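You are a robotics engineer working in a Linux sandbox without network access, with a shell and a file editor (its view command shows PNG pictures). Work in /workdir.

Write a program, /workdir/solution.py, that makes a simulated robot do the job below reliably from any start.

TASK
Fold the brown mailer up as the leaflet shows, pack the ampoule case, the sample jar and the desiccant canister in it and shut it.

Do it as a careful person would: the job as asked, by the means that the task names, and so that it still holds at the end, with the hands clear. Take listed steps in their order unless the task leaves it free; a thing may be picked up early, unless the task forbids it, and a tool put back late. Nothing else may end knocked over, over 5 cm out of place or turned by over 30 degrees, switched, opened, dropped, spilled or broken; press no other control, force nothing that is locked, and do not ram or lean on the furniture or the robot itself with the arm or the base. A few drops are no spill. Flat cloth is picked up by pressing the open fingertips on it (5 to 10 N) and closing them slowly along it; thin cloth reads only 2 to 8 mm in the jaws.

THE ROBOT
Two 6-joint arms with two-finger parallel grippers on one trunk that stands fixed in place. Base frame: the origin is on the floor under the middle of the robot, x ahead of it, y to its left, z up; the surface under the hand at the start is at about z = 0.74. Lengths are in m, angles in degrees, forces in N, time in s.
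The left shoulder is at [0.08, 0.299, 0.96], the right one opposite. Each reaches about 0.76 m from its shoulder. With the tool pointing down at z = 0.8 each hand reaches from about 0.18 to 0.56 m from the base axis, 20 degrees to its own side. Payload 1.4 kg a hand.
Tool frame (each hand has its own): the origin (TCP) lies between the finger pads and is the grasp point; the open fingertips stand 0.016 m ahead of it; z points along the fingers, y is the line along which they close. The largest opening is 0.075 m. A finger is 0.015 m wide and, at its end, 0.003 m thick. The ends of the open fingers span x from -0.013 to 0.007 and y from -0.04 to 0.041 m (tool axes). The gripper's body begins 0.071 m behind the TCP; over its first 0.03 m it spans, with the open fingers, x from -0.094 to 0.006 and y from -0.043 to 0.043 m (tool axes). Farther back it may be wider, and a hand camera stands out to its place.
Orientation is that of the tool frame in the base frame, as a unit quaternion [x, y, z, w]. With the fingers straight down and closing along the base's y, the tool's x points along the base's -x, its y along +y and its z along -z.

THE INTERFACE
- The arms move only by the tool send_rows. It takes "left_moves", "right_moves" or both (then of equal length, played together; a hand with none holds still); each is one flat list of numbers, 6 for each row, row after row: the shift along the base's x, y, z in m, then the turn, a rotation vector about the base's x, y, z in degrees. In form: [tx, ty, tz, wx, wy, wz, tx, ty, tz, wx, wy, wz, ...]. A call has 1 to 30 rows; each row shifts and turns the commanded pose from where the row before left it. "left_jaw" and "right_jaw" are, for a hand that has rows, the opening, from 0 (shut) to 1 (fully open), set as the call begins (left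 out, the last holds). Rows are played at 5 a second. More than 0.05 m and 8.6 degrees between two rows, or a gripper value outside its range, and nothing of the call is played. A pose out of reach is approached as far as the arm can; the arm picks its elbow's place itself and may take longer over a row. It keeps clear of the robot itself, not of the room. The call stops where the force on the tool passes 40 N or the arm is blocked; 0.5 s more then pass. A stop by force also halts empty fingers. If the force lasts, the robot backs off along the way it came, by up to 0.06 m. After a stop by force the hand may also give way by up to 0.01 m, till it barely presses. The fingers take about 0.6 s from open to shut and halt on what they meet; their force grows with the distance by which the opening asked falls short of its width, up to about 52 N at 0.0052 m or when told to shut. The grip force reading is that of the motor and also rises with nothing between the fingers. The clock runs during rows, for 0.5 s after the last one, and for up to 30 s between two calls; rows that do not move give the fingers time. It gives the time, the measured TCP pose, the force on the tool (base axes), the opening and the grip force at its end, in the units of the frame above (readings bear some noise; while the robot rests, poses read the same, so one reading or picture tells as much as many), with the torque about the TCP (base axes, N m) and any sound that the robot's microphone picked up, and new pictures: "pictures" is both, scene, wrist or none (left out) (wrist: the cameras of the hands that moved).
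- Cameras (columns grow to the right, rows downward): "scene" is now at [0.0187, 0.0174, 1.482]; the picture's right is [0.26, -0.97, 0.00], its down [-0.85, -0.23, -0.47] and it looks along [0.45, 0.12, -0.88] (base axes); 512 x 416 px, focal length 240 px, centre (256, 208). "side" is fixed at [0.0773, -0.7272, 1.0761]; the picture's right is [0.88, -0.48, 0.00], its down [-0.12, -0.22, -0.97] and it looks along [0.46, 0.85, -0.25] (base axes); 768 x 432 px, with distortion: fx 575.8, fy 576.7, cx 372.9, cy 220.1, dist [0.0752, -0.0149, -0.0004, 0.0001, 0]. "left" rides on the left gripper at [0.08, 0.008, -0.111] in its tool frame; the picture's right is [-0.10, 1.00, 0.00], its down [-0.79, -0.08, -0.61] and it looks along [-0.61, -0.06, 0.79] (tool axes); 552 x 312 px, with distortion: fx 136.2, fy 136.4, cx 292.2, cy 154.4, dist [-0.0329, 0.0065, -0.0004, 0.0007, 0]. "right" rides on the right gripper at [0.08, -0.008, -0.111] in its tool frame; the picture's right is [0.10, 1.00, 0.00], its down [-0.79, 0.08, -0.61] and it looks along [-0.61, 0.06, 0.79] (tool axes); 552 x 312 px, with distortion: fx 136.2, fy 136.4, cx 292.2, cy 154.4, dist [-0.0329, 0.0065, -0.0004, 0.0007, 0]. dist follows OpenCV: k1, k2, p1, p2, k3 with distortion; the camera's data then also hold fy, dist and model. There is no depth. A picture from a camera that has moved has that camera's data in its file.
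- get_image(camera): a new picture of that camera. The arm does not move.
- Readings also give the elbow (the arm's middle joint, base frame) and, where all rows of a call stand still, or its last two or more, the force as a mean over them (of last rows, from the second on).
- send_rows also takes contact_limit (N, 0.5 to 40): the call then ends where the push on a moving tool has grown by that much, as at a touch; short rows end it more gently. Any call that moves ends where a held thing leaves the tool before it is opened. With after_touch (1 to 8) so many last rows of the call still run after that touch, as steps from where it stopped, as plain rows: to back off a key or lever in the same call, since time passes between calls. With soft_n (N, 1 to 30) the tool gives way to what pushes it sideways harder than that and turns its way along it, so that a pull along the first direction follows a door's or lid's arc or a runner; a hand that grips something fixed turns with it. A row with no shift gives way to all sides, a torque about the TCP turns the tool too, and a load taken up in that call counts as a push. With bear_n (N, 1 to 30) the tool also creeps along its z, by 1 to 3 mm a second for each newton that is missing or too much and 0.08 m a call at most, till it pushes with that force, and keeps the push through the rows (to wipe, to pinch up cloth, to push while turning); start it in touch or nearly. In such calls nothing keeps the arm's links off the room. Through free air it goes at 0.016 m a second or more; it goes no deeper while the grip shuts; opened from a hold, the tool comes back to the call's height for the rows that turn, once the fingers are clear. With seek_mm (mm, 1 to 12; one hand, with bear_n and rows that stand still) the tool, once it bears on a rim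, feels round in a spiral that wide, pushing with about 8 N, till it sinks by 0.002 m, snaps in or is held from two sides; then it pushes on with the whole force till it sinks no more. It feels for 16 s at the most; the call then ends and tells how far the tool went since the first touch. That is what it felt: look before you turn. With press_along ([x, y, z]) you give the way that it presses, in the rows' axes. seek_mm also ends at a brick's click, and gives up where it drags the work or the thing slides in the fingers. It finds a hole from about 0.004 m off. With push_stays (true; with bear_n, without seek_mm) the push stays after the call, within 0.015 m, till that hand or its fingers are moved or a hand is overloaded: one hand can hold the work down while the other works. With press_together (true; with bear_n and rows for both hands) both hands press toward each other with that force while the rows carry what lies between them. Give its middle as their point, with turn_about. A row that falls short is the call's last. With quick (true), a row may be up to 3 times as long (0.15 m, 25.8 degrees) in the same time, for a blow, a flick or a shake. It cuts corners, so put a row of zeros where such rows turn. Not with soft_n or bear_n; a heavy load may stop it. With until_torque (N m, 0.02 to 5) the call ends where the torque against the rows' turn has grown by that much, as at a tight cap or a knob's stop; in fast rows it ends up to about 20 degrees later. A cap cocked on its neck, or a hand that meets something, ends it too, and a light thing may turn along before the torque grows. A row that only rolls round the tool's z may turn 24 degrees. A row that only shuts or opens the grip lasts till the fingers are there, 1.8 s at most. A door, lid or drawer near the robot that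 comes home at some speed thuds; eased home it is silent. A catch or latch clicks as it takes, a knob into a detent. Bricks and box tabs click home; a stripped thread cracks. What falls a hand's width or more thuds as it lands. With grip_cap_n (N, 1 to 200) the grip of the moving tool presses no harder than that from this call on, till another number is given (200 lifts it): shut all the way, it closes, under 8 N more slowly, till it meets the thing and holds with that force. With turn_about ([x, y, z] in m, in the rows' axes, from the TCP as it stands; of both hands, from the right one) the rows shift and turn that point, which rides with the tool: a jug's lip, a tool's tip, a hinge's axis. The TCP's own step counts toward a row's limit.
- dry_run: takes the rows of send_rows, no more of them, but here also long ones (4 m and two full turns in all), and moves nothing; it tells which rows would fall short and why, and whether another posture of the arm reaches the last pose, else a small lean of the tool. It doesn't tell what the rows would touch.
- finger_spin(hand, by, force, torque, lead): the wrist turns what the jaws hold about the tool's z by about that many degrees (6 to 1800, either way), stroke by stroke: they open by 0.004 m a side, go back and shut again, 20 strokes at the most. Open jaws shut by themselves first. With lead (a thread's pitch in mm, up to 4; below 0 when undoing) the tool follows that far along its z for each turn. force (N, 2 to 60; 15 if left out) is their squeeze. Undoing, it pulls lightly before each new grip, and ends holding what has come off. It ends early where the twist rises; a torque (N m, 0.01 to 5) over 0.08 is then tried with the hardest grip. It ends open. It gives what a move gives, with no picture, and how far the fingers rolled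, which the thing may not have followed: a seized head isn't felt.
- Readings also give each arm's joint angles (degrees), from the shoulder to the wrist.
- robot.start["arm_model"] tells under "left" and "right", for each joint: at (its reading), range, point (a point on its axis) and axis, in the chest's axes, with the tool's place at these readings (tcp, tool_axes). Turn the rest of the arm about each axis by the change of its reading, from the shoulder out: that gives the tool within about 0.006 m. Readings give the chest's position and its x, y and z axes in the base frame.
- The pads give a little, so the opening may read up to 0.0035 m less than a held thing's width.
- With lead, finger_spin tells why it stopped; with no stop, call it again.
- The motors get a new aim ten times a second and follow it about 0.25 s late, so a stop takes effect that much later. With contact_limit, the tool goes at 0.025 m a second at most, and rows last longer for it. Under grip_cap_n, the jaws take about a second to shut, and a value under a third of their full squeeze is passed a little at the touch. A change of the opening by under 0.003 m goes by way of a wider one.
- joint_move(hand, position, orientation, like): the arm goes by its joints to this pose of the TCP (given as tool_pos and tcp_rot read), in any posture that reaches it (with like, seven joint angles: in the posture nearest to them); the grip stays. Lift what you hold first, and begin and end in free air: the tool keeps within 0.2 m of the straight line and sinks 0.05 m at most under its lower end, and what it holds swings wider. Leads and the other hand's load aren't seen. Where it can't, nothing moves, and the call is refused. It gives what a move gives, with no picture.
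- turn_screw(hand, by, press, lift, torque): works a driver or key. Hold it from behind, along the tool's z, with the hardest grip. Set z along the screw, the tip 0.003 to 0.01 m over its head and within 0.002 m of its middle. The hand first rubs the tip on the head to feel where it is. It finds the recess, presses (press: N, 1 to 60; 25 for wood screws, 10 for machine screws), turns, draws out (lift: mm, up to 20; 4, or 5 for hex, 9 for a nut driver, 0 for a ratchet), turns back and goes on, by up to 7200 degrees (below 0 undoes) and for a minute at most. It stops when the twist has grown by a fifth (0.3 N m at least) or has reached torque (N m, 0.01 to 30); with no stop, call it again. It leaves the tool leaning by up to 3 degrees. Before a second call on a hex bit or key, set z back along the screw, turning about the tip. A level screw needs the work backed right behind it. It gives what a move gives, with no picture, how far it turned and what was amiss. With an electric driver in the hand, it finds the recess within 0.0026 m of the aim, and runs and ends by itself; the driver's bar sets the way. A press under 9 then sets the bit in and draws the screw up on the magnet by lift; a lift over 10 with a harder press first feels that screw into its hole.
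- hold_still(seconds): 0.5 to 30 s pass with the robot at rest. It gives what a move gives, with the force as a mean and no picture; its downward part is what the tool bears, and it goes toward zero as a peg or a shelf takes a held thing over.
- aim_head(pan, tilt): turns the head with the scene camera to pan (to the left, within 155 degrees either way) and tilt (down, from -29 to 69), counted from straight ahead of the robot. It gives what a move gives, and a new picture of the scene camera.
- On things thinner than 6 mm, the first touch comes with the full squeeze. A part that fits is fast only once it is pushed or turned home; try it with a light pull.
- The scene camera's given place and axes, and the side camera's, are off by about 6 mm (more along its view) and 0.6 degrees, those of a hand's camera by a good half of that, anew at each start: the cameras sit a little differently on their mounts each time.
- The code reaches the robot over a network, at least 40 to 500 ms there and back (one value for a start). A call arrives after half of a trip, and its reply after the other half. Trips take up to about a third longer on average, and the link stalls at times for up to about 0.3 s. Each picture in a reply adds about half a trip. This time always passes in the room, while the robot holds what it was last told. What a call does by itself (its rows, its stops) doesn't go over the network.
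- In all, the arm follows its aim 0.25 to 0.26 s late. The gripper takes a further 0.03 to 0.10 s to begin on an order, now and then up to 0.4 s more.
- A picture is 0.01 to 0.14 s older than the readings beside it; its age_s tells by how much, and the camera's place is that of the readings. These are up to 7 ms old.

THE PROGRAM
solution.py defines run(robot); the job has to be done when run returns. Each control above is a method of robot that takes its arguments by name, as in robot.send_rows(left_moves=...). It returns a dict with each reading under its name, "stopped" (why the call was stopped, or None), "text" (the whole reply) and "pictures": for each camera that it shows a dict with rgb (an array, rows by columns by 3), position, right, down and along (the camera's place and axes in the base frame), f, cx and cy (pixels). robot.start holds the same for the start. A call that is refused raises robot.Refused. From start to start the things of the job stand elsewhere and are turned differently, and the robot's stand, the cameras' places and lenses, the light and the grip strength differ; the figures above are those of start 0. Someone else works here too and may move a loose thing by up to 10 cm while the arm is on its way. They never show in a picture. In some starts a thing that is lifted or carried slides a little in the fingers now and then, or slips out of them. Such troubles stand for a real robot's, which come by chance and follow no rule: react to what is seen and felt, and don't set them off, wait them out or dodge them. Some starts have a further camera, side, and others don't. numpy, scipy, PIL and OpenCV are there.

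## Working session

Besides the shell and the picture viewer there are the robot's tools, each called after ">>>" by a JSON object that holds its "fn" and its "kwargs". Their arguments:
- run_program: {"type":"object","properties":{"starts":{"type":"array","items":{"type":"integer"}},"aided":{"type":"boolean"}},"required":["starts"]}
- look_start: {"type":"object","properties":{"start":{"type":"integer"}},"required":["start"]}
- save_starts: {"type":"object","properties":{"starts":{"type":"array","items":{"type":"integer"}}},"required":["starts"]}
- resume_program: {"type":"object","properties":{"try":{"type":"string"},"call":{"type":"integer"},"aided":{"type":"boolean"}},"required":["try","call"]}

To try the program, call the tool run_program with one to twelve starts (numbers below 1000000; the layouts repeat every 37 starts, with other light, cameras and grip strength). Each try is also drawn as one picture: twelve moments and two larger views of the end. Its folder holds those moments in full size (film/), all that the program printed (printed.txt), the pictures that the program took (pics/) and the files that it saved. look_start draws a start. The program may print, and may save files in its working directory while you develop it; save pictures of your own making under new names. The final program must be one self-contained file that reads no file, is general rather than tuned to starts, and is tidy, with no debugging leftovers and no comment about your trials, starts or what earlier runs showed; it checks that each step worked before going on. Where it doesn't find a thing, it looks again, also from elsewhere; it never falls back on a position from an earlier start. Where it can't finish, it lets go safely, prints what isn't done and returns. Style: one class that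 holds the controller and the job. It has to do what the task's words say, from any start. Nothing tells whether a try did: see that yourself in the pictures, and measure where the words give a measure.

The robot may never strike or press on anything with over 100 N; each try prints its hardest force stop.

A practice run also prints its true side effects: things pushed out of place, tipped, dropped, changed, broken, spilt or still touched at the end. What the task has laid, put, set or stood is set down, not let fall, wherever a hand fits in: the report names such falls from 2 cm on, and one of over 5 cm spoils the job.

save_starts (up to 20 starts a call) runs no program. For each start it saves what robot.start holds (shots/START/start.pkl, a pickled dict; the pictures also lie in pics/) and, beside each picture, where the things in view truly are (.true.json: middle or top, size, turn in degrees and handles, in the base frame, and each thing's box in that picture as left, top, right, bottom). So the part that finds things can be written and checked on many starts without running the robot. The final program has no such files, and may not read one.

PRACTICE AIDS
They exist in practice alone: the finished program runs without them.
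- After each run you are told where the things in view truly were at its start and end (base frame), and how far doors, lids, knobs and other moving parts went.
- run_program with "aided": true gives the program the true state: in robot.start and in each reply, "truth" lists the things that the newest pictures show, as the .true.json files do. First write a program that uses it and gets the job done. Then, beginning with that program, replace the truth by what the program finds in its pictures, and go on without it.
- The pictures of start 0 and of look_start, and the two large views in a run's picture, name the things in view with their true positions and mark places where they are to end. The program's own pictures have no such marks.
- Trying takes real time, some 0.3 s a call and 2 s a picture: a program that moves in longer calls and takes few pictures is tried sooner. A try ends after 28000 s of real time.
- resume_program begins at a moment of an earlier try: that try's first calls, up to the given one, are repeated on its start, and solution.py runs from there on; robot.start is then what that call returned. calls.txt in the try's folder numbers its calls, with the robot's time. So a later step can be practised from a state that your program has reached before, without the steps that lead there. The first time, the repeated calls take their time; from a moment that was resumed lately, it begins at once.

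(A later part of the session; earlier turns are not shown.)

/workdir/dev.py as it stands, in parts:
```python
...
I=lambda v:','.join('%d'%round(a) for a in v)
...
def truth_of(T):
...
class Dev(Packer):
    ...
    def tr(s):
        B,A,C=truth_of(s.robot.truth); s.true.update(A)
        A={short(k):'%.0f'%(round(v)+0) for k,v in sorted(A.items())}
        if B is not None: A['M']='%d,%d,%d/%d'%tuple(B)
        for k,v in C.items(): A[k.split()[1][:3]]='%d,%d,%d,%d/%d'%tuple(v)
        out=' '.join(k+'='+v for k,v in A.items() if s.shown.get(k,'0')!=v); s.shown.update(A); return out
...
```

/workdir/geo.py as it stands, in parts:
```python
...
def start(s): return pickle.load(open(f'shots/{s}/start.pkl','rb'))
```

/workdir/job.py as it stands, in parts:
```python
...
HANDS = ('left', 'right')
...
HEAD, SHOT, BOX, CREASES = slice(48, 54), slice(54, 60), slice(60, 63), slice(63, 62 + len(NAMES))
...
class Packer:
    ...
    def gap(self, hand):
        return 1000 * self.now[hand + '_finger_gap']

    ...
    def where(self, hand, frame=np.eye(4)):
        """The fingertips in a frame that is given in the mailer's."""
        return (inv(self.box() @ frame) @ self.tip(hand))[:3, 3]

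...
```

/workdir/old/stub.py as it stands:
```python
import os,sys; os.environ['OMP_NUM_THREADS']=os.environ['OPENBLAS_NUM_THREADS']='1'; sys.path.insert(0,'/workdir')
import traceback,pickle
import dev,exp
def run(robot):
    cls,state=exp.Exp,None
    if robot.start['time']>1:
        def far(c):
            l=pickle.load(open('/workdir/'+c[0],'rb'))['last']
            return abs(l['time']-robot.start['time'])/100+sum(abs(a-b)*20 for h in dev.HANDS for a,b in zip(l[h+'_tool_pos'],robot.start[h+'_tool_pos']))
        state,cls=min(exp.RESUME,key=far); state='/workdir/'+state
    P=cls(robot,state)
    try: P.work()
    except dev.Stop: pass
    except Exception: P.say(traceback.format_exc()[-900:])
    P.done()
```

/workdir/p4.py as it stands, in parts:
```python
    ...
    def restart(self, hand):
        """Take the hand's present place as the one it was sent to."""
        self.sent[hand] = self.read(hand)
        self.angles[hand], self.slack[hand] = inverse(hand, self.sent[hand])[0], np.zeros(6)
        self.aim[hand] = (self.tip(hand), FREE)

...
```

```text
truly, parts that move: brown mailer right inner wall turns from 90 (shut) to 0 (open) degrees: -0 at the start, -0 to -0 on the way, 0 at the end; brown mailer tuck flap turns from 90 (shut) to 0 (open) degrees: -0 at the start, -0 to 6.5 on the way, 0.9 at the end; brown mailer lid turns from 90 (shut) to 0 (open) degrees: -0 at the start, -0 to 36 on the way, 11.1 at the end; brown mailer right lid wing turns from 90 (shut) to 0 (open) degrees: 0 at the start, 0 to 0.1 on the way, 0 at the end; brown mailer right wall top turns from 90 (shut) to 0 (open) degrees: -0 at the start, -0 to 0.4 on the way, 0.2 at the end; brown mailer right outer wall turns from 90 (shut) to 0 (open) degrees: -0 at the start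, -0 to 3.2 on the way, 0.2 at the end; brown mailer back wall turns from 90 (shut) to 0 (open) degrees: -0 at the start, -0.4 to 13.8 on the way, -0 at the end; brown mailer right back ear turns from 90 (shut) to 0 (open) degrees: 0 at the start, 0 to 0.7 on the way, 0.6 at the end
Gave up: could not manage the back wall. Not done: raising the front and back walls, turning the mailer, folding in the ears and locking the sides, packing the things, folding the wings, shutting the lid.

start 143: the program ran to its end; ended at 884 s after 413 calls; force stops 1, the hardest at 40 N; side effects: none; picture: runs/080_start143/film.png
truly, at the start (base frame, m): brown mailer middle [0.421, 0.021, 0.741], turned -73.0 degrees; ampoule case middle [0.439, -0.334, 0.749], turned 146.0 degrees; brown mailer inside top [0.425, 0.022, 0.743], turned -73.0 degrees; sample jar middle [0.526, 0.402, 0.752], turned 171.0 degrees; desiccant canister middle [0.417, 0.345, 0.748], turned -171.0 degrees; brown mailer right front ear middle [0.377, -0.112, 0.741], turned to -0.0 degrees (shut 90.0, open 0.0); brown mailer left inner wall middle [0.365, 0.199, 0.741], turned to 0.0 degrees (shut 90.0, open 0.0); brown mailer front wall middle [0.342, -0.004, 0.741], turned to 0.0 degrees (shut 90.0, open 0.0); brown mailer left wall top middle [0.375, 0.168, 0.741], turned to 0.0 degrees (shut 90.0, open 0.0); brown mailer right outer wall middle [0.457, -0.096, 0.741], turned to -0.0 degrees (shut 90.0, open 0.0); brown mailer right wall top middle [0.467, -0.127, 0.741], turned to 0.0 degrees (shut 90.0, open 0.0); brown mailer right inner wall middle [0.477, -0.158, 0.741], turned to 0.0 degrees (shut 90.0, open 0.0); brown mailer left outer wall middle [0.384, 0.138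, 0.741], turned to -0.0 degrees (shut 90.0, open 0.0); brown mailer left back ear middle [0.465, 0.153, 0.741], turned to 0.0 degrees (shut 90.0, open 0.0); brown mailer left front ear middle [0.309, 0.105, 0.741], turned to -0.0 degrees (shut 90.0, open 0.0); brown mailer right back ear middle [0.533, -0.063, 0.741], turned to 0.0 degrees (shut 90.0, open 0.0)
truly, at the end (base frame, m): brown mailer middle [0.447, 0.063, 0.741], turned -89.0 degrees; ampoule case middle [0.442, 0.02, 0.752], turned -178.0 degrees; brown mailer inside top [0.451, 0.063, 0.743], turned -89.0 degrees; sample jar middle [0.465, 0.098, 0.755], turned 161.0 degrees; desiccant canister middle [0.428, 0.07, 0.751], turned -178.0 degrees; brown mailer left wall top middle [0.445, 0.153, 0.799], turned to 93.3 degrees (shut 90.0, open 0.0); brown mailer left front ear middle [0.415, 0.152, 0.769], turned to 89.5 degrees (shut 90.0, open 0.0); brown mailer left outer wall middle [0.445, 0.156, 0.771], turned to 89.5 degrees (shut 90.0, open 0.0); brown mailer left inner wall middle [0.445, 0.149, 0.771], turned to 86.0 degrees (shut 90.0, open 0.0); brown mailer left lid wing middle [0.452, 0.142, 0.776], turned to 98.2 degrees (shut 90.0, open 0.0); brown mailer left back ear middle [0.478, 0.154, 0.771], turned to 89.4 degrees (shut 90.0, open 0.0); brown mailer lid middle [0.453, 0.063, 0.797], turned to 97.4 degrees (shut 90.0, open 0.0); brown mailer front wall middle [0.393, 0.062, 0.77], turned to 90.0 degrees (shut 90.0, open 0.0); brown mailer tuck flap middle [0.399, 0.062, 0.769], turned to 81.4 degrees (shut 90.0, open 0.0); brown mailer right wall top middle [0.449, -0.027, 0.8], turned to 80.9 degrees (shut 90.0, open 0.0); hose plug middle [0.49, -0.455, 0.747], turned -180.0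 degrees
truly, parts that move: brown mailer right front ear turns from 90 (shut) to 0 (open) degrees: -0 at the start, -76.5 to 159.1 on the way, 89.5 at the end; brown mailer left inner wall turns from 90 (shut) to 0 (open) degrees: 0 at the start, 0 to 110.3 on the way, 86 at the end; brown mailer front wall turns from 90 (shut) to 0 (open) degrees: 0 at the start, 0 to 160.4 on the way, 90 at the end; brown mailer left wall top turns from 90 (shut) to 0 (open) degrees: 0 at the start, 0 to 99.3 on the way, 93.3 at the end; brown mailer right outer wall turns from 90 (shut) to 0 (open) degrees: -0 at the start, -0 to 90.5 on the way, 89.6 at the end; brown mailer right wall top turns from 90 (shut) to 0 (open) degrees: 0 at the start, -0.1 to 99.4 on the way, 80.9 at the end; brown mailer right inner wall turns from 90 (shut) to 0 (open) degrees: 0 at the start, 0 to 110.2 on the way, 98.3 at the end; brown mailer left outer wall turns from 90 (shut) to 0 (open) degrees: -0 at the start, -0.1 to 90.5 on the way, 89.5 at the end
Setback with the back wall: the right hand fell short of its aim
Setback with the back wall: stopped in row 1 (right hand): the arm was blocked (hand on something outside); the commanded pose is now the measured one
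The mailer is folded, packed and shut.
```

```bash
cd /workdir && ls runs/080_start116 && ls runs/080_start116/pics | wc -l && sed -n '365,385p' runs/080_start116/calls.txt | cut -c1-200
```

```text
calls.txt
film
film.png
pics
printed.txt
solution.py
240
365 812.1 s send_rows
366 813.9 s send_rows
367 815.1 s send_rows
368 816.3 s send_rows
369 819.6 s send_rows
370 823.6 s send_rows
371 826.0 s send_rows
372 830.0 s send_rows
373 831.4 s send_rows
374 833.0 s send_rows
375 835.0 s send_rows
376 847.5 s hold_still
377 849.5 s send_rows
378 850.7 s send_rows
379 852.3 s send_rows
380 853.3 s send_rows
381 855.5 s send_rows
382 857.9 s send_rows
383 859.4 s send_rows
384 860.4 s send_rows
385 861.4 s send_rows
```

View /workdir/runs/080_start123/film.png

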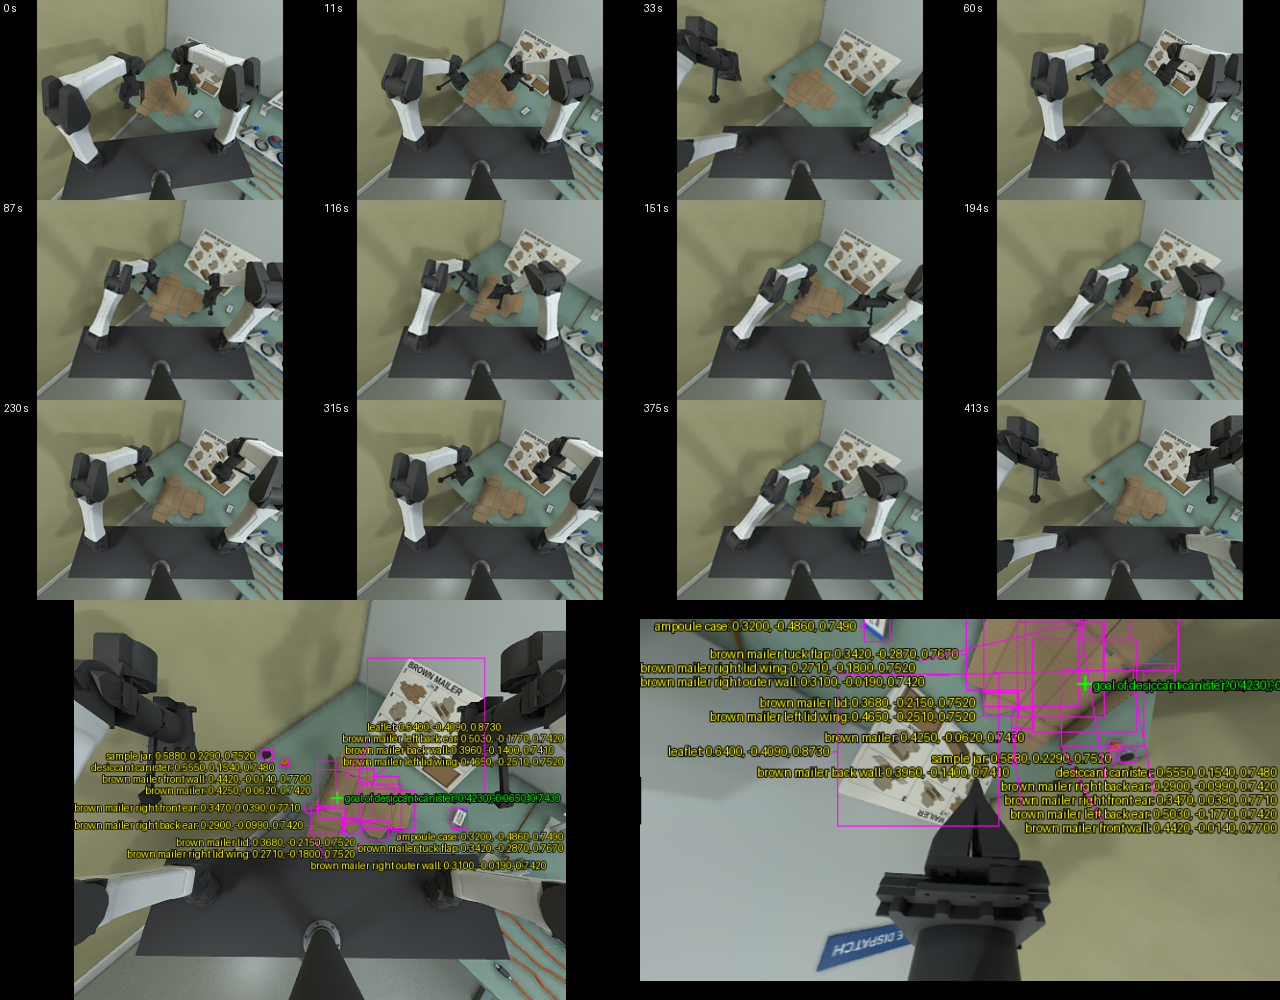

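```bash
cd /workdir && cp job.py old/job_080.py && mkdir -p old/p080 && cp p?.py old/p080/ && cp old/stub.py solution.py
```

```text
(no output)
```

>>> {"fn": "run_program", "kwargs": {"starts": [116,120,123], "aided": true}}

```text
start 116: the program ran to its end; ended at 808 s after 359 calls; force stops 0; side effects: none; picture: runs/081_start116/film.png
truly, at the start (base frame, m): brown mailer middle [0.474, 0.123, 0.741], turned -97.0 degrees; ampoule case middle [0.564, -0.133, 0.749], turned 84.0 degrees; brown mailer inside top [0.477, 0.123, 0.743], turned -97.0 degrees; sample jar middle [0.513, 0.412, 0.752], turned 25.0 degrees; desiccant canister middle [0.652, 0.406, 0.748], turned 19.0 degrees; brown mailer left front ear middle [0.407, 0.246, 0.741], turned to -0.0 degrees (shut 90.0, open 0.0); brown mailer right front ear middle [0.378, 0.021, 0.741], turned to -0.0 degrees (shut 90.0, open 0.0); brown mailer front wall middle [0.391, 0.134, 0.741], turned to 0.0 degrees (shut 90.0, open 0.0); brown mailer right inner wall middle [0.45, -0.062, 0.741], turned to 0.0 degrees (shut 90.0, open 0.0); brown mailer right wall top middle [0.454, -0.03, 0.741], turned to 0.0 degrees (shut 90.0, open 0.0); brown mailer right outer wall middle [0.458, 0.002, 0.741], turned to -0.0 degrees (shut 90.0, open 0.0); brown mailer left outer wall middle [0.489, 0.245, 0.741], turned to -0.0 degrees (shut 90.0, open 0.0); brown mailer left wall top middle [0.493, 0.277, 0.741], turned to 0.0 degrees (shut 90.0, open 0.0); brown mailer left inner wall middle [0.497, 0.308, 0.741], turned to 0.0 degrees (shut 90.0, open 0.0); brown mailer right back ear middle [0.54, 0.0, 0.741], turned to 0.0 degrees (shut 90.0, open 0.0); brown mailer left back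 ear middle [0.569, 0.225, 0.741], turned to 0.0 degrees (shut 90.0, open 0.0)
truly, at the end (base frame, m): brown mailer middle [0.439, 0.058, 0.741], turned -89.0 degrees; ampoule case middle [0.441, 0.022, 0.752], turned 1.0 degrees; brown mailer inside top [0.443, 0.058, 0.743], turned -89.0 degrees; sample jar middle [0.454, 0.098, 0.755], turned 13.0 degrees; desiccant canister middle [0.417, 0.071, 0.751], turned 12.0 degrees; brown mailer left wall top middle [0.438, 0.149, 0.8], turned to 82.0 degrees (shut 90.0, open 0.0); brown mailer left front ear middle [0.407, 0.148, 0.769], turned to 89.5 degrees (shut 90.0, open 0.0); brown mailer left outer wall middle [0.438, 0.152, 0.771], turned to 89.6 degrees (shut 90.0, open 0.0); brown mailer left inner wall middle [0.438, 0.145, 0.772], turned to 97.2 degrees (shut 90.0, open 0.0); brown mailer left lid wing middle [0.446, 0.137, 0.776], turned to 98.4 degrees (shut 90.0, open 0.0); brown mailer left back ear middle [0.471, 0.149, 0.771], turned to 89.7 degrees (shut 90.0, open 0.0); brown mailer lid middle [0.447, 0.058, 0.797], turned to 98.6 degrees (shut 90.0, open 0.0); brown mailer front wall middle [0.385, 0.057, 0.77], turned to 89.9 degrees (shut 90.0, open 0.0); brown mailer tuck flap middle [0.392, 0.057, 0.769], turned to 80.1 degrees (shut 90.0, open 0.0); brown mailer right wall top middle [0.441, -0.032, 0.8], turned to 85.1 degrees (shut 90.0, open 0.0); brown mailer right front ear middle [0.411, -0.032, 0.769], turned to 89.5 degrees (shut 90.0, open 0.0)
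truly, parts that move: brown mailer left front ear turns from 90 (shut) to 0 (open) degrees: -0 at the start, -77.1 to 161.5 on the way, 89.5 at the end; brown mailer right front ear turns from 90 (shut) to 0 (open) degrees: -0 at the start, -77.1 to 153.6 on the way, 89.5 at the end; brown mailer front wall turns from 90 (shut) to 0 (open) degrees: 0 at the start, 0 to 160.6 on the way, 89.9 at the end; brown mailer right inner wall turns from 90 (shut) to 0 (open) degrees: 0 at the start, 0 to 109.8 on the way, 94.2 at the end; brown mailer right wall top turns from 90 (shut) to 0 (open) degrees: 0 at the start, 0 to 99.5 on the way, 85.1 at the end; brown mailer right outer wall turns from 90 (shut) to 0 (open) degrees: -0 at the start, -0.3 to 90.5 on the way, 89.5 at the end; brown mailer left outer wall turns from 90 (shut) to 0 (open) degrees: -0 at the start, -0 to 90.5 on the way, 89.6 at the end; brown mailer left wall top turns from 90 (shut) to 0 (open) degrees: 0 at the start, 0 to 99.4 on the way, 82 at the end
The mailer is folded, packed and shut.

start 120: the program ran to its end; ended at 899 s after 415 calls; force stops 1, the hardest at 40 N; side effects: none; picture: runs/081_start120/film.png
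truly, at the start (base frame, m): brown mailer middle [0.425, 0.14, 0.741], turned -135.0 degrees; ampoule case middle [0.341, -0.12, 0.749], turned 178.0 degrees; brown mailer inside top [0.428, 0.137, 0.743], turned -135.0 degrees; sample jar middle [0.393, 0.336, 0.752], turned 172.0 degrees; desiccant canister middle [0.577, 0.363, 0.748], turned 31.0 degrees; brown mailer right inner wall middle [0.293, 0.008, 0.741], turned to 0.0 degrees (shut 90.0, open 0.0); brown mailer right wall top middle [0.316, 0.03, 0.741], turned to 0.0 degrees (shut 90.0, open 0.0); brown mailer left front ear middle [0.448, 0.278, 0.741], turned to -0.0 degrees (shut 90.0, open 0.0); brown mailer right outer wall middle [0.338, 0.053, 0.741], turned to -0.0 degrees (shut 90.0, open 0.0); brown mailer front wall middle [0.367, 0.198, 0.741], turned to 0.0 degrees (shut 90.0, open 0.0); brown mailer right back ear middle [0.402, 0.002, 0.741], turned to 0.0 degrees (shut 90.0, open 0.0); brown mailer right front ear middle [0.287, 0.117, 0.741], turned to -0.0 degrees (shut 90.0, open 0.0); brown mailer left outer wall middle [0.512, 0.226, 0.741], turned to -0.0 degrees (shut 90.0, open 0.0); brown mailer right lid wing middle [0.469, -0.05, 0.741], turned to 0.0 degrees (shut 90.0, open 0.0); brown mailer left wall top middle [0.535, 0.249, 0.741], turned to 0.0 degrees (shut 90.0, open 0.0); brown mailer left inner wall middle [0.557, 0.271, 0.741], turned to 0.0 degrees (shut 90.0, open 0.0)
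truly, at the end (base frame, m): brown mailer middle [0.43, 0.056, 0.741], turned -90.0 degrees; ampoule case middle [0.429, 0.014, 0.752], turned -179.0 degrees; brown mailer inside top [0.434, 0.056, 0.743], turned -90.0 degrees; sample jar middle [0.455, 0.092, 0.755], turned 167.0 degrees; desiccant canister middle [0.408, 0.066, 0.751], turned 26.0 degrees; brown mailer left wall top middle [0.429, 0.146, 0.799], turned to 93.1 degrees (shut 90.0, open 0.0); brown mailer left front ear middle [0.399, 0.146, 0.769], turned to 89.5 degrees (shut 90.0, open 0.0); brown mailer left outer wall middle [0.429, 0.149, 0.771], turned to 89.5 degrees (shut 90.0, open 0.0); brown mailer left inner wall middle [0.429, 0.142, 0.771], turned to 86.2 degrees (shut 90.0, open 0.0); brown mailer left lid wing middle [0.436, 0.135, 0.776], turned to 97.4 degrees (shut 90.0, open 0.0); brown mailer left back ear middle [0.462, 0.146, 0.771], turned to 89.6 degrees (shut 90.0, open 0.0); hose plug middle [0.44, -0.405, 0.747], turned -180.0 degrees; hose plug middle [0.395, -0.445, 0.747], turned -180.0 degrees; brown mailer lid middle [0.436, 0.056, 0.797], turned to 96.8 degrees (shut 90.0, open 0.0); hose plug middle [0.35, -0.49, 0.747], turned -180.0 degrees; brown mailer front wall middle [0.376, 0.056, 0.77], turned to 89.8 degrees (shut 90.0, open 0.0)
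truly, parts that move: brown mailer right inner wall turns from 90 (shut) to 0 (open) degrees: 0 at the start, 0 to 110.2 on the way, 98.5 at the end; brown mailer right wall top turns from 90 (shut) to 0 (open) degrees: 0 at the start, 0 to 99.2 on the way, 80.6 at the end; brown mailer left front ear turns from 90 (shut) to 0 (open) degrees: -0 at the start, -77 to 163.5 on the way, 89.5 at the end; brown mailer right outer wall turns from 90 (shut) to 0 (open) degrees: -0 at the start, -0 to 90.5 on the way, 89.6 at the end; brown mailer front wall turns from 90 (shut) to 0 (open) degrees: 0 at the start, 0 to 160.6 on the way, 89.8 at the end; brown mailer right back ear turns from 90 (shut) to 0 (open) degrees: 0 at the start, -77.8 to 163 on the way, 89.5 at the end; brown mailer right front ear turns from 90 (shut) to 0 (open) degrees: -0 at the start, -77 to 150.8 on the way, 89.5 at the end; brown mailer left outer wall turns from 90 (shut) to 0 (open) degrees: -0 at the start, -0 to 90.5 on the way, 89.5 at the end
Setback with the front wall: stopped in row 4 (right hand): the arm was blocked; the commanded pose is now the measured one
The mailer is folded, packed and shut.

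start 123: the program ran to its end; ended at 627 s after 302 calls; force stops 0; side effects: none; picture: runs/081_start123/film.png
truly, at the start (base frame, m): brown mailer middle [0.525, -0.029, 0.741], turned 143.0 degrees; ampoule case middle [0.301, -0.314, 0.749], turned 127.0 degrees; brown mailer inside top [0.522, -0.032, 0.743], turned 143.0 degrees; sample jar middle [0.588, 0.229, 0.752], turned -6.0 degrees; desiccant canister middle [0.645, 0.071, 0.748], turned 145.0 degrees; brown mailer right inner wall middle [0.376, 0.084, 0.741], turned to -0.0 degrees (shut 90.0, open 0.0); brown mailer tuck flap middle [0.378, -0.222, 0.741], turned to -0.0 degrees (shut 90.0, open 0.0); brown mailer lid middle [0.425, -0.16, 0.741], turned to -0.0 degrees (shut 90.0, open 0.0); brown mailer right lid wing middle [0.343, -0.098, 0.741], turned to 0.0 degrees (shut 90.0, open 0.0); brown mailer right wall top middle [0.402, 0.065, 0.741], turned to -0.0 degrees (shut 90.0, open 0.0); brown mailer right outer wall middle [0.427, 0.045, 0.741], turned to -0.0 degrees (shut 90.0, open 0.0); brown mailer back wall middle [0.474, -0.095, 0.741], turned to -0.0 degrees (shut 90.0, open 0.0); brown mailer right back ear middle [0.385, -0.025, 0.741], turned to 0.0 degrees (shut 90.0, open 0.0); brown mailer right front ear middle [0.484, 0.105, 0.741], turned to -0.0 degrees (shut 90.0, open 0.0); brown mailer left lid wing middle [0.507, -0.223, 0.741], turned to 0.0 degrees (shut 90.0, open 0.0); brown mailer left back ear middle [0.566, -0.163, 0.741], turned to 0.0 degrees (shut 90.0, open 0.0)
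truly, at the end (base frame, m): brown mailer middle [0.464, -0.035, 0.741], turned -89.0 degrees; ampoule case middle [0.3, -0.467, 0.749], turned 146.0 degrees; brown mailer inside top [0.468, -0.035, 0.743], turned -89.0 degrees; sample jar middle [0.588, 0.229, 0.752], turned -6.0 degrees; desiccant canister middle [0.532, 0.181, 0.748], turned 102.0 degrees; brown mailer left inner wall middle [0.461, 0.142, 0.781], turned to -0.1 degrees (shut 90.0, open 0.0); brown mailer right inner wall middle [0.467, -0.221, 0.758], turned to -0.0 degrees (shut 90.0, open 0.0); brown mailer right front ear middle [0.435, -0.127, 0.769], turned to 86.7 degrees (shut 90.0, open 0.0); brown mailer right wall top middle [0.466, -0.189, 0.752], turned to 0.4 degrees (shut 90.0, open 0.0); brown mailer right lid wing middle [0.567, -0.137, 0.832], turned to 0.1 degrees (shut 90.0, open 0.0); brown mailer left wall top middle [0.461, 0.114, 0.768], turned to 0.2 degrees (shut 90.0, open 0.0); brown mailer right outer wall middle [0.466, -0.157, 0.747], turned to 10.2 degrees (shut 90.0, open 0.0); brown mailer right back ear middle [0.499, -0.128, 0.771], turned to 82.8 degrees (shut 90.0, open 0.0); brown mailer left front ear middle [0.432, 0.054, 0.769], turned to 90.0 degrees (shut 90.0, open 0.0); brown mailer left outer wall middle [0.462, 0.084, 0.754], turned to 25.0 degrees (shut 90.0, open 0.0); brown mailer left lid wing middle [0.563, 0.069, 0.832], turned to 0.1 degrees (shut 90.0, open 0.0)
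truly, parts that move: brown mailer right inner wall turns from 90 (shut) to 0 (open) degrees: -0 at the start, -0 to -0 on the way, -0 at the end; brown mailer tuck flap turns from 90 (shut) to 0 (open) degrees: -0 at the start, -2.4 to 6.2 on the way, -0.9 at the end; brown mailer lid turns from 90 (shut) to 0 (open) degrees: -0 at the start, -84.2 to 83.4 on the way, -46.1 at the end; brown mailer right lid wing turns from 90 (shut) to 0 (open) degrees: 0 at the start, 0 to 0.2 on the way, 0.1 at the end; brown mailer right wall top turns from 90 (shut) to 0 (open) degrees: -0 at the start, -0 to 0.4 on the way, 0.4 at the end; brown mailer right outer wall turns from 90 (shut) to 0 (open) degrees: -0 at the start, -0 to 54.3 on the way, 10.2 at the end; brown mailer back wall turns from 90 (shut) to 0 (open) degrees: -0 at the start, -1.4 to 150.3 on the way, 84.2 at the end; brown mailer right back ear turns from 90 (shut) to 0 (open) degrees: 0 at the start, -42.2 to 163.6 on the way, 82.8 at the end
Gave up: could not manage locking the right side. Not done: folding in the ears and locking the sides, packing the things, folding the wings, shutting the lid.
```

View /workdir/runs/080_start116/film.png

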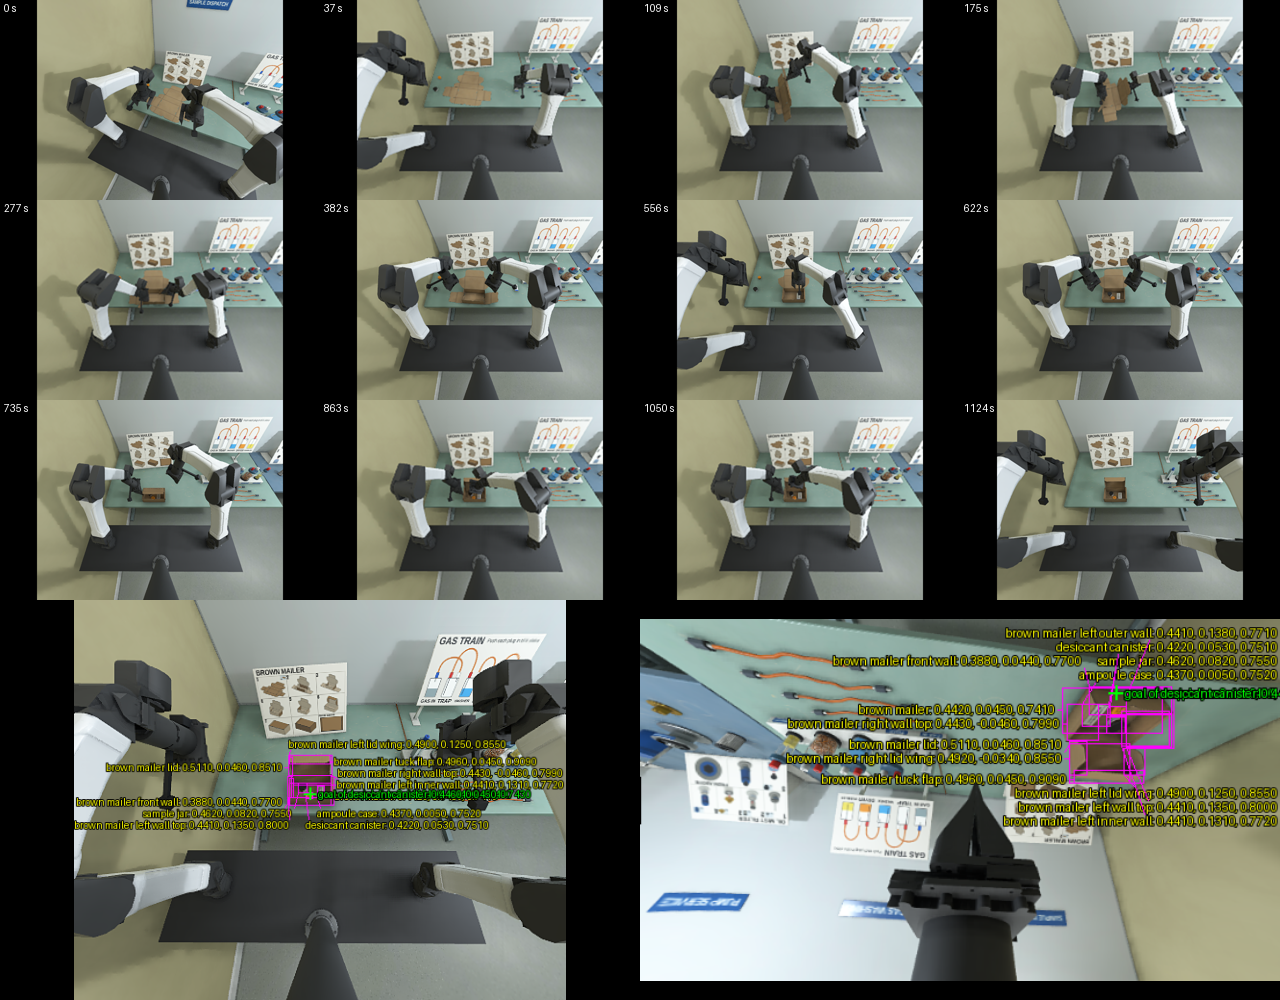

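```bash
cd /workdir && F='s/ jar=[^ ]*//; s/ can=[^ ]*//; s/ cas=[^ ]*//'; grep PLACES runs/081_start123/out.txt; grep -n "== stage" runs/081_start123/out.txt; sed -n '/== stage 3/,/== stage 4/p' runs/081_start123/out.txt | sed "$F" | cut -c1-150; grep -h "tuck_in grip" runs/07[89]_start*/out.txt runs/081*/out.txt | sed "$F" | cut -d' ' -f4- | tr '\n' '|'
```

```text
PLACES [444 -40 164] [446 -35 -90]
1:== stage 0 call 0 t=0
19:== stage 1 call 6 t=15
45:== stage 2 call 29 t=60
57:== stage 3 call 39 t=85
106:== stage 4 call 94 t=238
114:== stage 5 call 102 t=262
== stage 3 call 39 t=85
-- the front wall call 39 t=85 cpu=7
41 under_lid/press L 27,-71,4 e-3,1,0 F1,0,-20 
42 lift_end R 30,271,-1 e0,1,-1 F0,-9,-1 
43 lift_end R 27,198,112 e-3,-17,-7 F0,-2,0 back=-1 lid=2 M=446,-50,161/1
44 lift_end R 31,285,30 e1,2,0 F0,0,1 
45 lift_end R 32,272,0 e2,2,0 F0,-9,-3 lid=3
46 lift_end R 31,225,110 e1,10,-8 F1,-9,-1 back=3 lid=42 tuck=6 M=446,-50,161/0
47 lift_end R 33,288,23 e3,5,-2 F0,-1,2 back=0 lid=16 tuck=1
48 under_lid R 34,252,8 e4,2,0 F-1,-3,-1 
49 crease_front R 31,19,257 e1,0,-2 F0,1,1 back=13 front=50 lid=38 Rout=3 tuck=2 M=452,-32,161/50
50 crease_front R 29,285,56 e-1,4,-1 F-1,-4,-2 back=0 front=13 Lout=3 lid=17 tuck=1 M=446,-49,161/13
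51 crease_front/release L 33,-73,34 e3,-1,-1 F0,0,-3 back=-1 front=16 Lout=0 lid=14 Rout=0 M=445,-49,161/0
52 SEE 445,-45,162 err 0,4,1 front=13(16) Lfe=3(0) Rfe=4(0) lid=14(14) back=-0(-1) s l r 0.7s 
-- the front wall call 52 t=120 cpu=8
54 fold_front/press R 35,20,2 e5,4,-3 F1,0,-20 back=0
55 fold_front L 37,-99,4 e7,0,-7 F1,-1,1 
56 overfold/bend L 37,-88,32 e7,7,3 F0,1,3 front=45
57 overfold/bend L 35,-84,35 e5,-12,-12 F0,5,3 front=51
58 overfold/bend L 34,-70,40 e4,-4,-9 F0,5,4 front=69
59 overfold/bend L 33,-52,39 e3,-2,-11 F1,5,3 front=94 M=445,-50,161/0
60 overfold/bend L 34,-34,33 e4,-5,-11 F0,4,0 front=122
61 overfold/bend L 34,-30,31 e4,-8,-8 F-1,4,-1 front=129
62 overfold L 34,-25,27 e4,-9,-9 F-1,9,-6 front=138 Lfe=-6 Rfe=-6
63 overfold L 33,-17,24 e3,-4,-7 F1,12,-18 front=146 Lfe=-23 Rbe=1 Rfe=-23 Rout=1 M=443,-53,161/0
66 overfold L 30,-73,45 e0,-1,1 F1,0,0 front=96 Lfe=-43 Rfe=-43 M=443,-54,161/0
67 fold_front L 32,-85,75 e2,0,-5 F0,-1,1 
69 SEE 442,-50,161 err -1,4,0 front=94(96) Lfe=-42(-43) Rfe=-43(-43) lid=14(14) back=-0(0) s l r 0.8s 
-- the back wall call 69 t=160 cpu=9
71 under_lid/press L 29,-19,3 e-1,3,0 F0,-1,-14 
72 under_lid R 31,252,7 e1,2,-1 F-1,-2,-1 
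73 fold_back R 29,95,137 e-1,4,-4 F0,-3,1 back=14 lid=83 tuck=3
74 fold_back R 31,200,24 e1,0,-1 F0,0,0 back=0 lid=38 tuck=1
75 fold_back R 30,155,42 e0,3,1 F-1,-4,-2 lid=53 M=444,-51,162/0
76 fold_back R 17,106,17 e-13,6,0 F1,-5,-1 back=7 front=95 lid=56 Rout=0 tuck=0 M=447,-37,167/0
77 overfold/bend R 19,95,39 e-11,4,0 F1,-5,3 back=28 lid=57
78 overfold/bend R 21,71,59 e-9,-2,9 F1,-6,0 back=55 lid=54 tuck=-1
79 overfold/bend R 24,41,68 e-6,-5,15 F0,-8,-6 back=90 lid=5 tuck=-2
80 overfold/bend R 27,18,51 e-3,-5,8 F0,-7,-7 back=116 lid=-31
81 overfold R 27,11,47 e-3,-3,9 F0,-8,-11 back=124 lid=-46 tuck=-1
82 overfold R 30,2,35 e0,-8,2 F1,-9,-22 back=140 Lbe=-9 lid=-72 Rbe=-9
84 overfold R 31,0,32 e1,-10,-1 F1,-7,-22 back=144 Lbe=-21 lid=-77 Rbe=-21
86 overfold R 32,-1,30 e2,-11,-3 F1,-6,-22 back=147 Lbe=-28 lid=-80 Rbe=-28 M=446,-38,167/0
88 overfold R 32,-1,29 e2,-12,-4 F1,-6,-22 back=148 Lbe=-33 lid=-82 Rbe=-33
91 overfold R 31,75,43 e1,3,-1 F-1,-3,-1 back=87 lid=-46 Rbe=-21
92 fold_back R 32,293,58 e2,3,-2 F-1,-3,-1 back=84
93 fold_back/release L 29,-27,83 e-1,-5,-1 F1,0,1 back=83 Lbe=-21
94 SEARCH 445,-45,167
94 SEE 445,-34,167 err -1,4,0 back=83(83) Lbe=-27 Rbe=-23 lid=-45(-46) tuck=-5(-1) front=94(95) s l r 1.5s 
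== stage 4 call 94 t=238
35.4 lid=54 tuck=116|30.8 lid=57 tuck=116|34.4 lid=54 tuck=116 M=442,51,-90/0|34.0 lid=55 tuck=116|34.5 lid=55 tuck=116 M=440,59,-87/0|32.4 lid=58 tuck=116|33.2 lid=56 tuck=116|35.7 lid=52 tuck=116|32.8 lid=56 tuck=116|33.2 lid=55 tuck=116 M=448,57,-90/0|34.7 lid=54 tuck=116|31.9 tuck=116 M=432,58,-89/0|33.9/10N lid=53 tuck=116 M=441,51,-92/0|34.6/8N lid=54 tuck=116|35.0/10N lid=56 tuck=116 M=440,73,-89/0|35.8/6N lid=54 tuck=116 M=444,78,-87/0|34.9/6N lid=52 tuck=116|34.1/9N lid=55 tuck=116|31.0/4N lid=59 tuck=116 M=451,56,-88/0|31.2/6N lid=58 tuck=116 M=428,55,-89/0|36.1/11N lid=54 tuck=116|34.2/10N lid=55 tuck=116|32.2/11N Lrim=89 lid=57 tuck=116|33.4/11N tuck=116|35.9/7N lid=54 tuck=116|
```

```bash
cd /workdir && grep -v send_rows runs/080_start116/calls.txt | awk '$1>300' | tr '\n' ';'; echo; sed -n '330,362p' runs/080_start116/calls.txt | awk '{printf "%s:%s ", $1,$2}'; echo; F='s/ jar=[^ ]*//; s/ can=[^ ]*//; s/ cas=[^ ]*//'; sed -n '/== stage 8/,$p' runs/081_start116/out.txt | sed "$F" | cut -c1-150; ls runs/080_start116/pics | grep png | tail -42 | tr '\n' ' '; cat runs/080_start116/pics/$(ls runs/080_start116/pics | grep json | tail -1) | tr -d ' \n' | cut -c1-600
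```

```text
333 735.4 s get_image;338 758.6 s hold_still;376 847.5 s hold_still;402 906.8 s hold_still;428 965.6 s hold_still;454 1024.0 s hold_still;480 1082.5 s hold_still;
330:728.6 331:731.6 332:735.3 333:735.4 334:739.6 335:741.1 336:742.6 337:746.1 338:758.6 339:760.6 340:761.8 341:763.2 342:764.2 343:766.4 344:768.8 345:770.5 346:771.7 347:772.9 348:773.9 349:775.2 350:779.2 351:780.7 352:786.6 353:788.3 354:790.3 355:791.5 356:792.7 357:796.1 358:800.4 359:802.8 360:806.0 361:807.4 362:809.0 
== stage 8 call 322 t=708
-- shutting the lid call 322 t=708 cpu=20
324 hold_rim/press L -90,-13,60 e-1,-3,-4 F0,-1,-28 
325 lower_lid/fly R 105,175,107 e2,2,-1 F0,0,0 Lwin=98
326 lower_lid R 59,174,109 e1,0,1 F-1,0,0 
328 lower_lid R 61,-69,66 e3,1,-6 F1,-1,-1 Linn=97 tuck=1
329 lower_lid R 108,3,182 e0,1,-2 F1,-1,0 back=90 lid=52
330 look_at_lid/stand_by R 171,-1,190 e1,0,0 F0,0,0 M=438,59,-90/0
331 SEE 436,59,-90 err -2,0,0 lid=53(52) tuck=-4(1) s l r 0.4s 
-- shutting the lid call 331 t=734 cpu=21
333 fold_tuck R 31,-49,140 e3,-1,-3 F0,-1,1 g50 back=89
334 fold_tuck/pinch grip 2.0/52N lid=53 tuck=-4
335 fold_tuck R 30,64,161 e2,2,0 F2,-3,0 g2 back=83 Lbe=91 Lfe=91 lid=-10 tuck=100 M=438,59,-89/0
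337 fold_tuck R 29,4,166 e1,2,-2 F3,-5,2 g2 lid=23 tuck=57 M=439,59,-89/0
338 fold_tuck/pinch grip 2.1/52N
339 fold_tuck grip 49.8/0N lid=16
340 fold_tuck R 30,-41,180 e2,2,-2 F2,-3,1 g50 
342 tuck_in R 9,3,177 e1,2,-1 F1,-2,0 g58 lid=34 tuck=58
343 tuck_in R 11,-15,147 e3,6,-3 F2,-2,1 g58 back=84 lid=49 tuck=66
344 tuck_in R 13,-16,131 e5,7,-4 F1,0,0 g58 lid=54 tuck=73
345 tuck_in R 13,-10,116 e5,5,-4 F0,2,-1 g58 lid=57 tuck=88
346 tuck_in R 13,-4,106 e5,2,-5 F0,4,-3 g58 lid=58 tuck=101
347 tuck_in R 13,-5,105 e5,4,-3 F-1,4,-3 g46 lid=56 tuck=108
348 tuck_in grip 33.4/11N tuck=116
349 tuck_in R 12,-12,96 e4,7,1 F-1,2,-3 g33 back=83 lid=63
350 tuck_in R 12,-17,85 e4,9,3 F-1,2,-1 g33 back=84 lid=71
351 tuck_in R 13,-19,75 e5,10,7 F0,1,0 g32 lid=77
352 tuck_in R 13,-25,69 e5,-6,-11 F1,-1,0 g40 lid=84 tuck=92
353 tuck_in R 13,-28,68 e5,-3,-10 F1,-2,-1 g40 lid=91 tuck=87
354 tuck_in R 11,-30,61 e3,-4,-13 F1,-2,-5 g40 lid=99 tuck=80
356 leave_lid/release R 11,-24,143 e3,3,-1 F0,0,0 g40 M=439,58,-89/0
357 leave_lid/release L -86,-7,93 e3,1,0 F-1,0,-2 Lbe=90 Lfe=90
358 SEE 439,58,-89 err 0,0,0 lid=98 tuck=76 s l r 0.5s 
!! The mailer is folded, packed and shut.
END call 359 t=808 cpu=22 
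303_right.png 305_left.png 306_left.png 314_left.png 314_scene.png 315_right.png 316_left.png 316_right.png 316_scene.png 327_left.png 327_right.png 327_scene.png 341_left.png 341_right.png 341_scene.png 355_left.png 355_right.png 355_scene.png 363_right.png 363_scene.png 364_left.png 389_left.png 389_right.png 389_scene.png 401_left.png 401_right.png 401_scene.png 428_left.png 428_right.png 428_scene.png 455_left.png 455_right.png 455_scene.png 482_left.png 482_right.png 482_scene.png 509_left.png 509_right.png 509_scene.png 535_left.png 535_right.png 535_scene.png {"position":[0.0211,0.0001,1.4821],"right":[0.0012,-1.0,0.0],"down":[-0.8825,-0.001,-0.4703],"along":[0.4703,0.0006,-0.8825],"f":198.5,"cx":256.0,"cy":208.0,"age_s":0.053}
```

```bash
cd /workdir && cat > solution.py <<'EOF'
import sys; sys.path.insert(0,'/workdir')
import pickle
from dev import *
def run(robot):
    P=Dev(robot,'/workdir/runs/081_start116/st331.pkl')
    def show(t):
        B,A,C=truth_of(P.robot.truth)
        if B is not None: P.x[BOX]=B[:3]
        for h in HANDS: P.restart(h)
        P.shown={}
        print(t,'R',I(P.where('right')),'L',I(P.where('left')),'g%.1f/%.0f'%(P.gap('right'),P.now['right_finger_force']),P.tr())
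    P.now=dict(P.robot.get_image(camera='scene'),**{k:v for k,v in robot.start.items() if k not in('pictures','truth')})
    for c in ('left','right'): P.robot.get_image(camera=c)
    show('before')
    P.now=P.robot.send_rows(right_moves=[0]*42,right_jaw=0,grip_cap_n=8,pictures='both'); P.robot.get_image(camera='left')
    show('after'); print(P.now['text'][:200])
EOF
```

```text
(no output)
```

>>> {"fn": "resume_program", "kwargs": {"try": "080_start116", "call": 349, "aided": true}}

```text
start 116: the program ran to its end; ended at 780 s after 5 calls; force stops 0; side effects: sample box lid is still touched; sample box flap is still touched; sample box left roll is still touched; picture: runs/082_start116/film.png
truly, at the start (base frame, m): brown mailer middle [0.474, 0.123, 0.741], turned -97.0 degrees; ampoule case middle [0.564, -0.133, 0.749], turned 84.0 degrees; brown mailer inside top [0.477, 0.123, 0.743], turned -97.0 degrees; sample jar middle [0.513, 0.412, 0.752], turned 25.0 degrees; desiccant canister middle [0.652, 0.406, 0.748], turned 19.0 degrees; brown mailer left front ear middle [0.407, 0.246, 0.741], turned to -0.0 degrees (shut 90.0, open 0.0); brown mailer right front ear middle [0.378, 0.021, 0.741], turned to -0.0 degrees (shut 90.0, open 0.0); brown mailer front wall middle [0.391, 0.134, 0.741], turned to 0.0 degrees (shut 90.0, open 0.0); brown mailer right inner wall middle [0.45, -0.062, 0.741], turned to 0.0 degrees (shut 90.0, open 0.0); brown mailer right wall top middle [0.454, -0.03, 0.741], turned to 0.0 degrees (shut 90.0, open 0.0); brown mailer right outer wall middle [0.458, 0.002, 0.741], turned to -0.0 degrees (shut 90.0, open 0.0); brown mailer left outer wall middle [0.489, 0.245, 0.741], turned to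 -0.0 degrees (shut 90.0, open 0.0); brown mailer left wall top middle [0.493, 0.277, 0.741], turned to 0.0 degrees (shut 90.0, open 0.0); brown mailer left inner wall middle [0.497, 0.308, 0.741], turned to 0.0 degrees (shut 90.0, open 0.0); brown mailer right back ear middle [0.54, 0.0, 0.741], turned to 0.0 degrees (shut 90.0, open 0.0); brown mailer left back ear middle [0.569, 0.225, 0.741], turned to 0.0 degrees (shut 90.0, open 0.0)
truly, at the end (base frame, m): brown mailer middle [0.442, 0.057, 0.741], turned -89.0 degrees; ampoule case middle [0.438, 0.018, 0.752], turned 1.0 degrees; brown mailer inside top [0.446, 0.057, 0.743], turned -89.0 degrees; sample jar middle [0.462, 0.094, 0.755], turned 14.0 degrees; desiccant canister middle [0.421, 0.065, 0.751], turned 12.0 degrees; brown mailer left wall top middle [0.44, 0.146, 0.8], turned to 81.1 degrees (shut 90.0, open 0.0); brown mailer tuck flap middle [0.431, 0.057, 0.846], turned to 146.1 degrees (shut 90.0, open 0.0); brown mailer left lid wing middle [0.447, 0.137, 0.82], turned to 96.4 degrees (shut 90.0, open 0.0); brown mailer lid middle [0.463, 0.057, 0.835], turned to 52.1 degrees (shut 90.0, open 0.0); brown mailer left inner wall middle [0.44, 0.143, 0.772], turned to 98.1 degrees (shut 90.0, open 0.0); brown mailer left outer wall middle [0.44, 0.15, 0.771], turned to 90.5 degrees (shut 90.0, open 0.0); brown mailer left front ear middle [0.41, 0.146, 0.769], turned to 91.1 degrees (shut 90.0, open 0.0); brown mailer left back ear middle [0.473, 0.147, 0.771], turned to 91.1 degrees (shut 90.0, open 0.0); brown mailer right lid wing middle [0.45, -0.022, 0.82], turned to 96.4 degrees (shut 90.0, open 0.0); brown mailer right wall top middle [0.443, -0.033, 0.799], turned to 92.7 degrees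 (shut 90.0, open 0.0); brown mailer front wall middle [0.388, 0.056, 0.77], turned to 90.3 degrees (shut 90.0, open 0.0)
truly, parts that move: brown mailer left front ear turns from 90 (shut) to 0 (open) degrees: -0 at the start, -76.1 to 166.6 on the way, 91.1 at the end; brown mailer right front ear turns from 90 (shut) to 0 (open) degrees: -0 at the start, -76.1 to 154.8 on the way, 89.5 at the end; brown mailer front wall turns from 90 (shut) to 0 (open) degrees: 0 at the start, 0 to 160.3 on the way, 90.3 at the end; brown mailer right inner wall turns from 90 (shut) to 0 (open) degrees: 0 at the start, 0 to 109.1 on the way, 86.4 at the end; brown mailer right wall top turns from 90 (shut) to 0 (open) degrees: 0 at the start, 0 to 99.5 on the way, 92.7 at the end; brown mailer right outer wall turns from 90 (shut) to 0 (open) degrees: -0 at the start, -0.4 to 90.5 on the way, 89.5 at the end; brown mailer left outer wall turns from 90 (shut) to 0 (open) degrees: -0 at the start, -0 to 90.5 on the way, 90.5 at the end; brown mailer left wall top turns from 90 (shut) to 0 (open) degrees: 0 at the start, 0 to 99.4 on the way, 81.1 at the end
before R 12,-9,104 L -89,-18,54 g46.0/2 back=84 front=90 Lbe=91 Lfe=91 Linn=98 Lout=90 Lrim=81 Lwin=98 lid=56 Rrim=93 Rwin=98 tuck=108 M=442,57,-89/0 cas=437,18,12,1/0 jar=462,94,15,14/0 can=421,65,11,12/0
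after R 12,0,107 L -89,-18,54 g21.2/7 back=84 front=90 Lbe=91 Lfe=91 Linn=98 Lout=90 Lrim=81 Lwin=96 lid=52 Rrim=93 Rwin=96 tuck=146 M=442,57,-89/0 cas=438,18,12,1/0 jar=462,94,15,14/0 can=421,65,11,12/0
time: 779.5
left_tool_pos: [0.4198, 0.1572, 0.8077]
left_tcp_rot: [-0.021, 0.972, -0.233, 0.033]
left_force: [4.3, 3.2, 29.1]
left_mean force: [3.81, 3.54, 29.76]
left_wrist_torque: [-0.11, -0.12, 0.0
```

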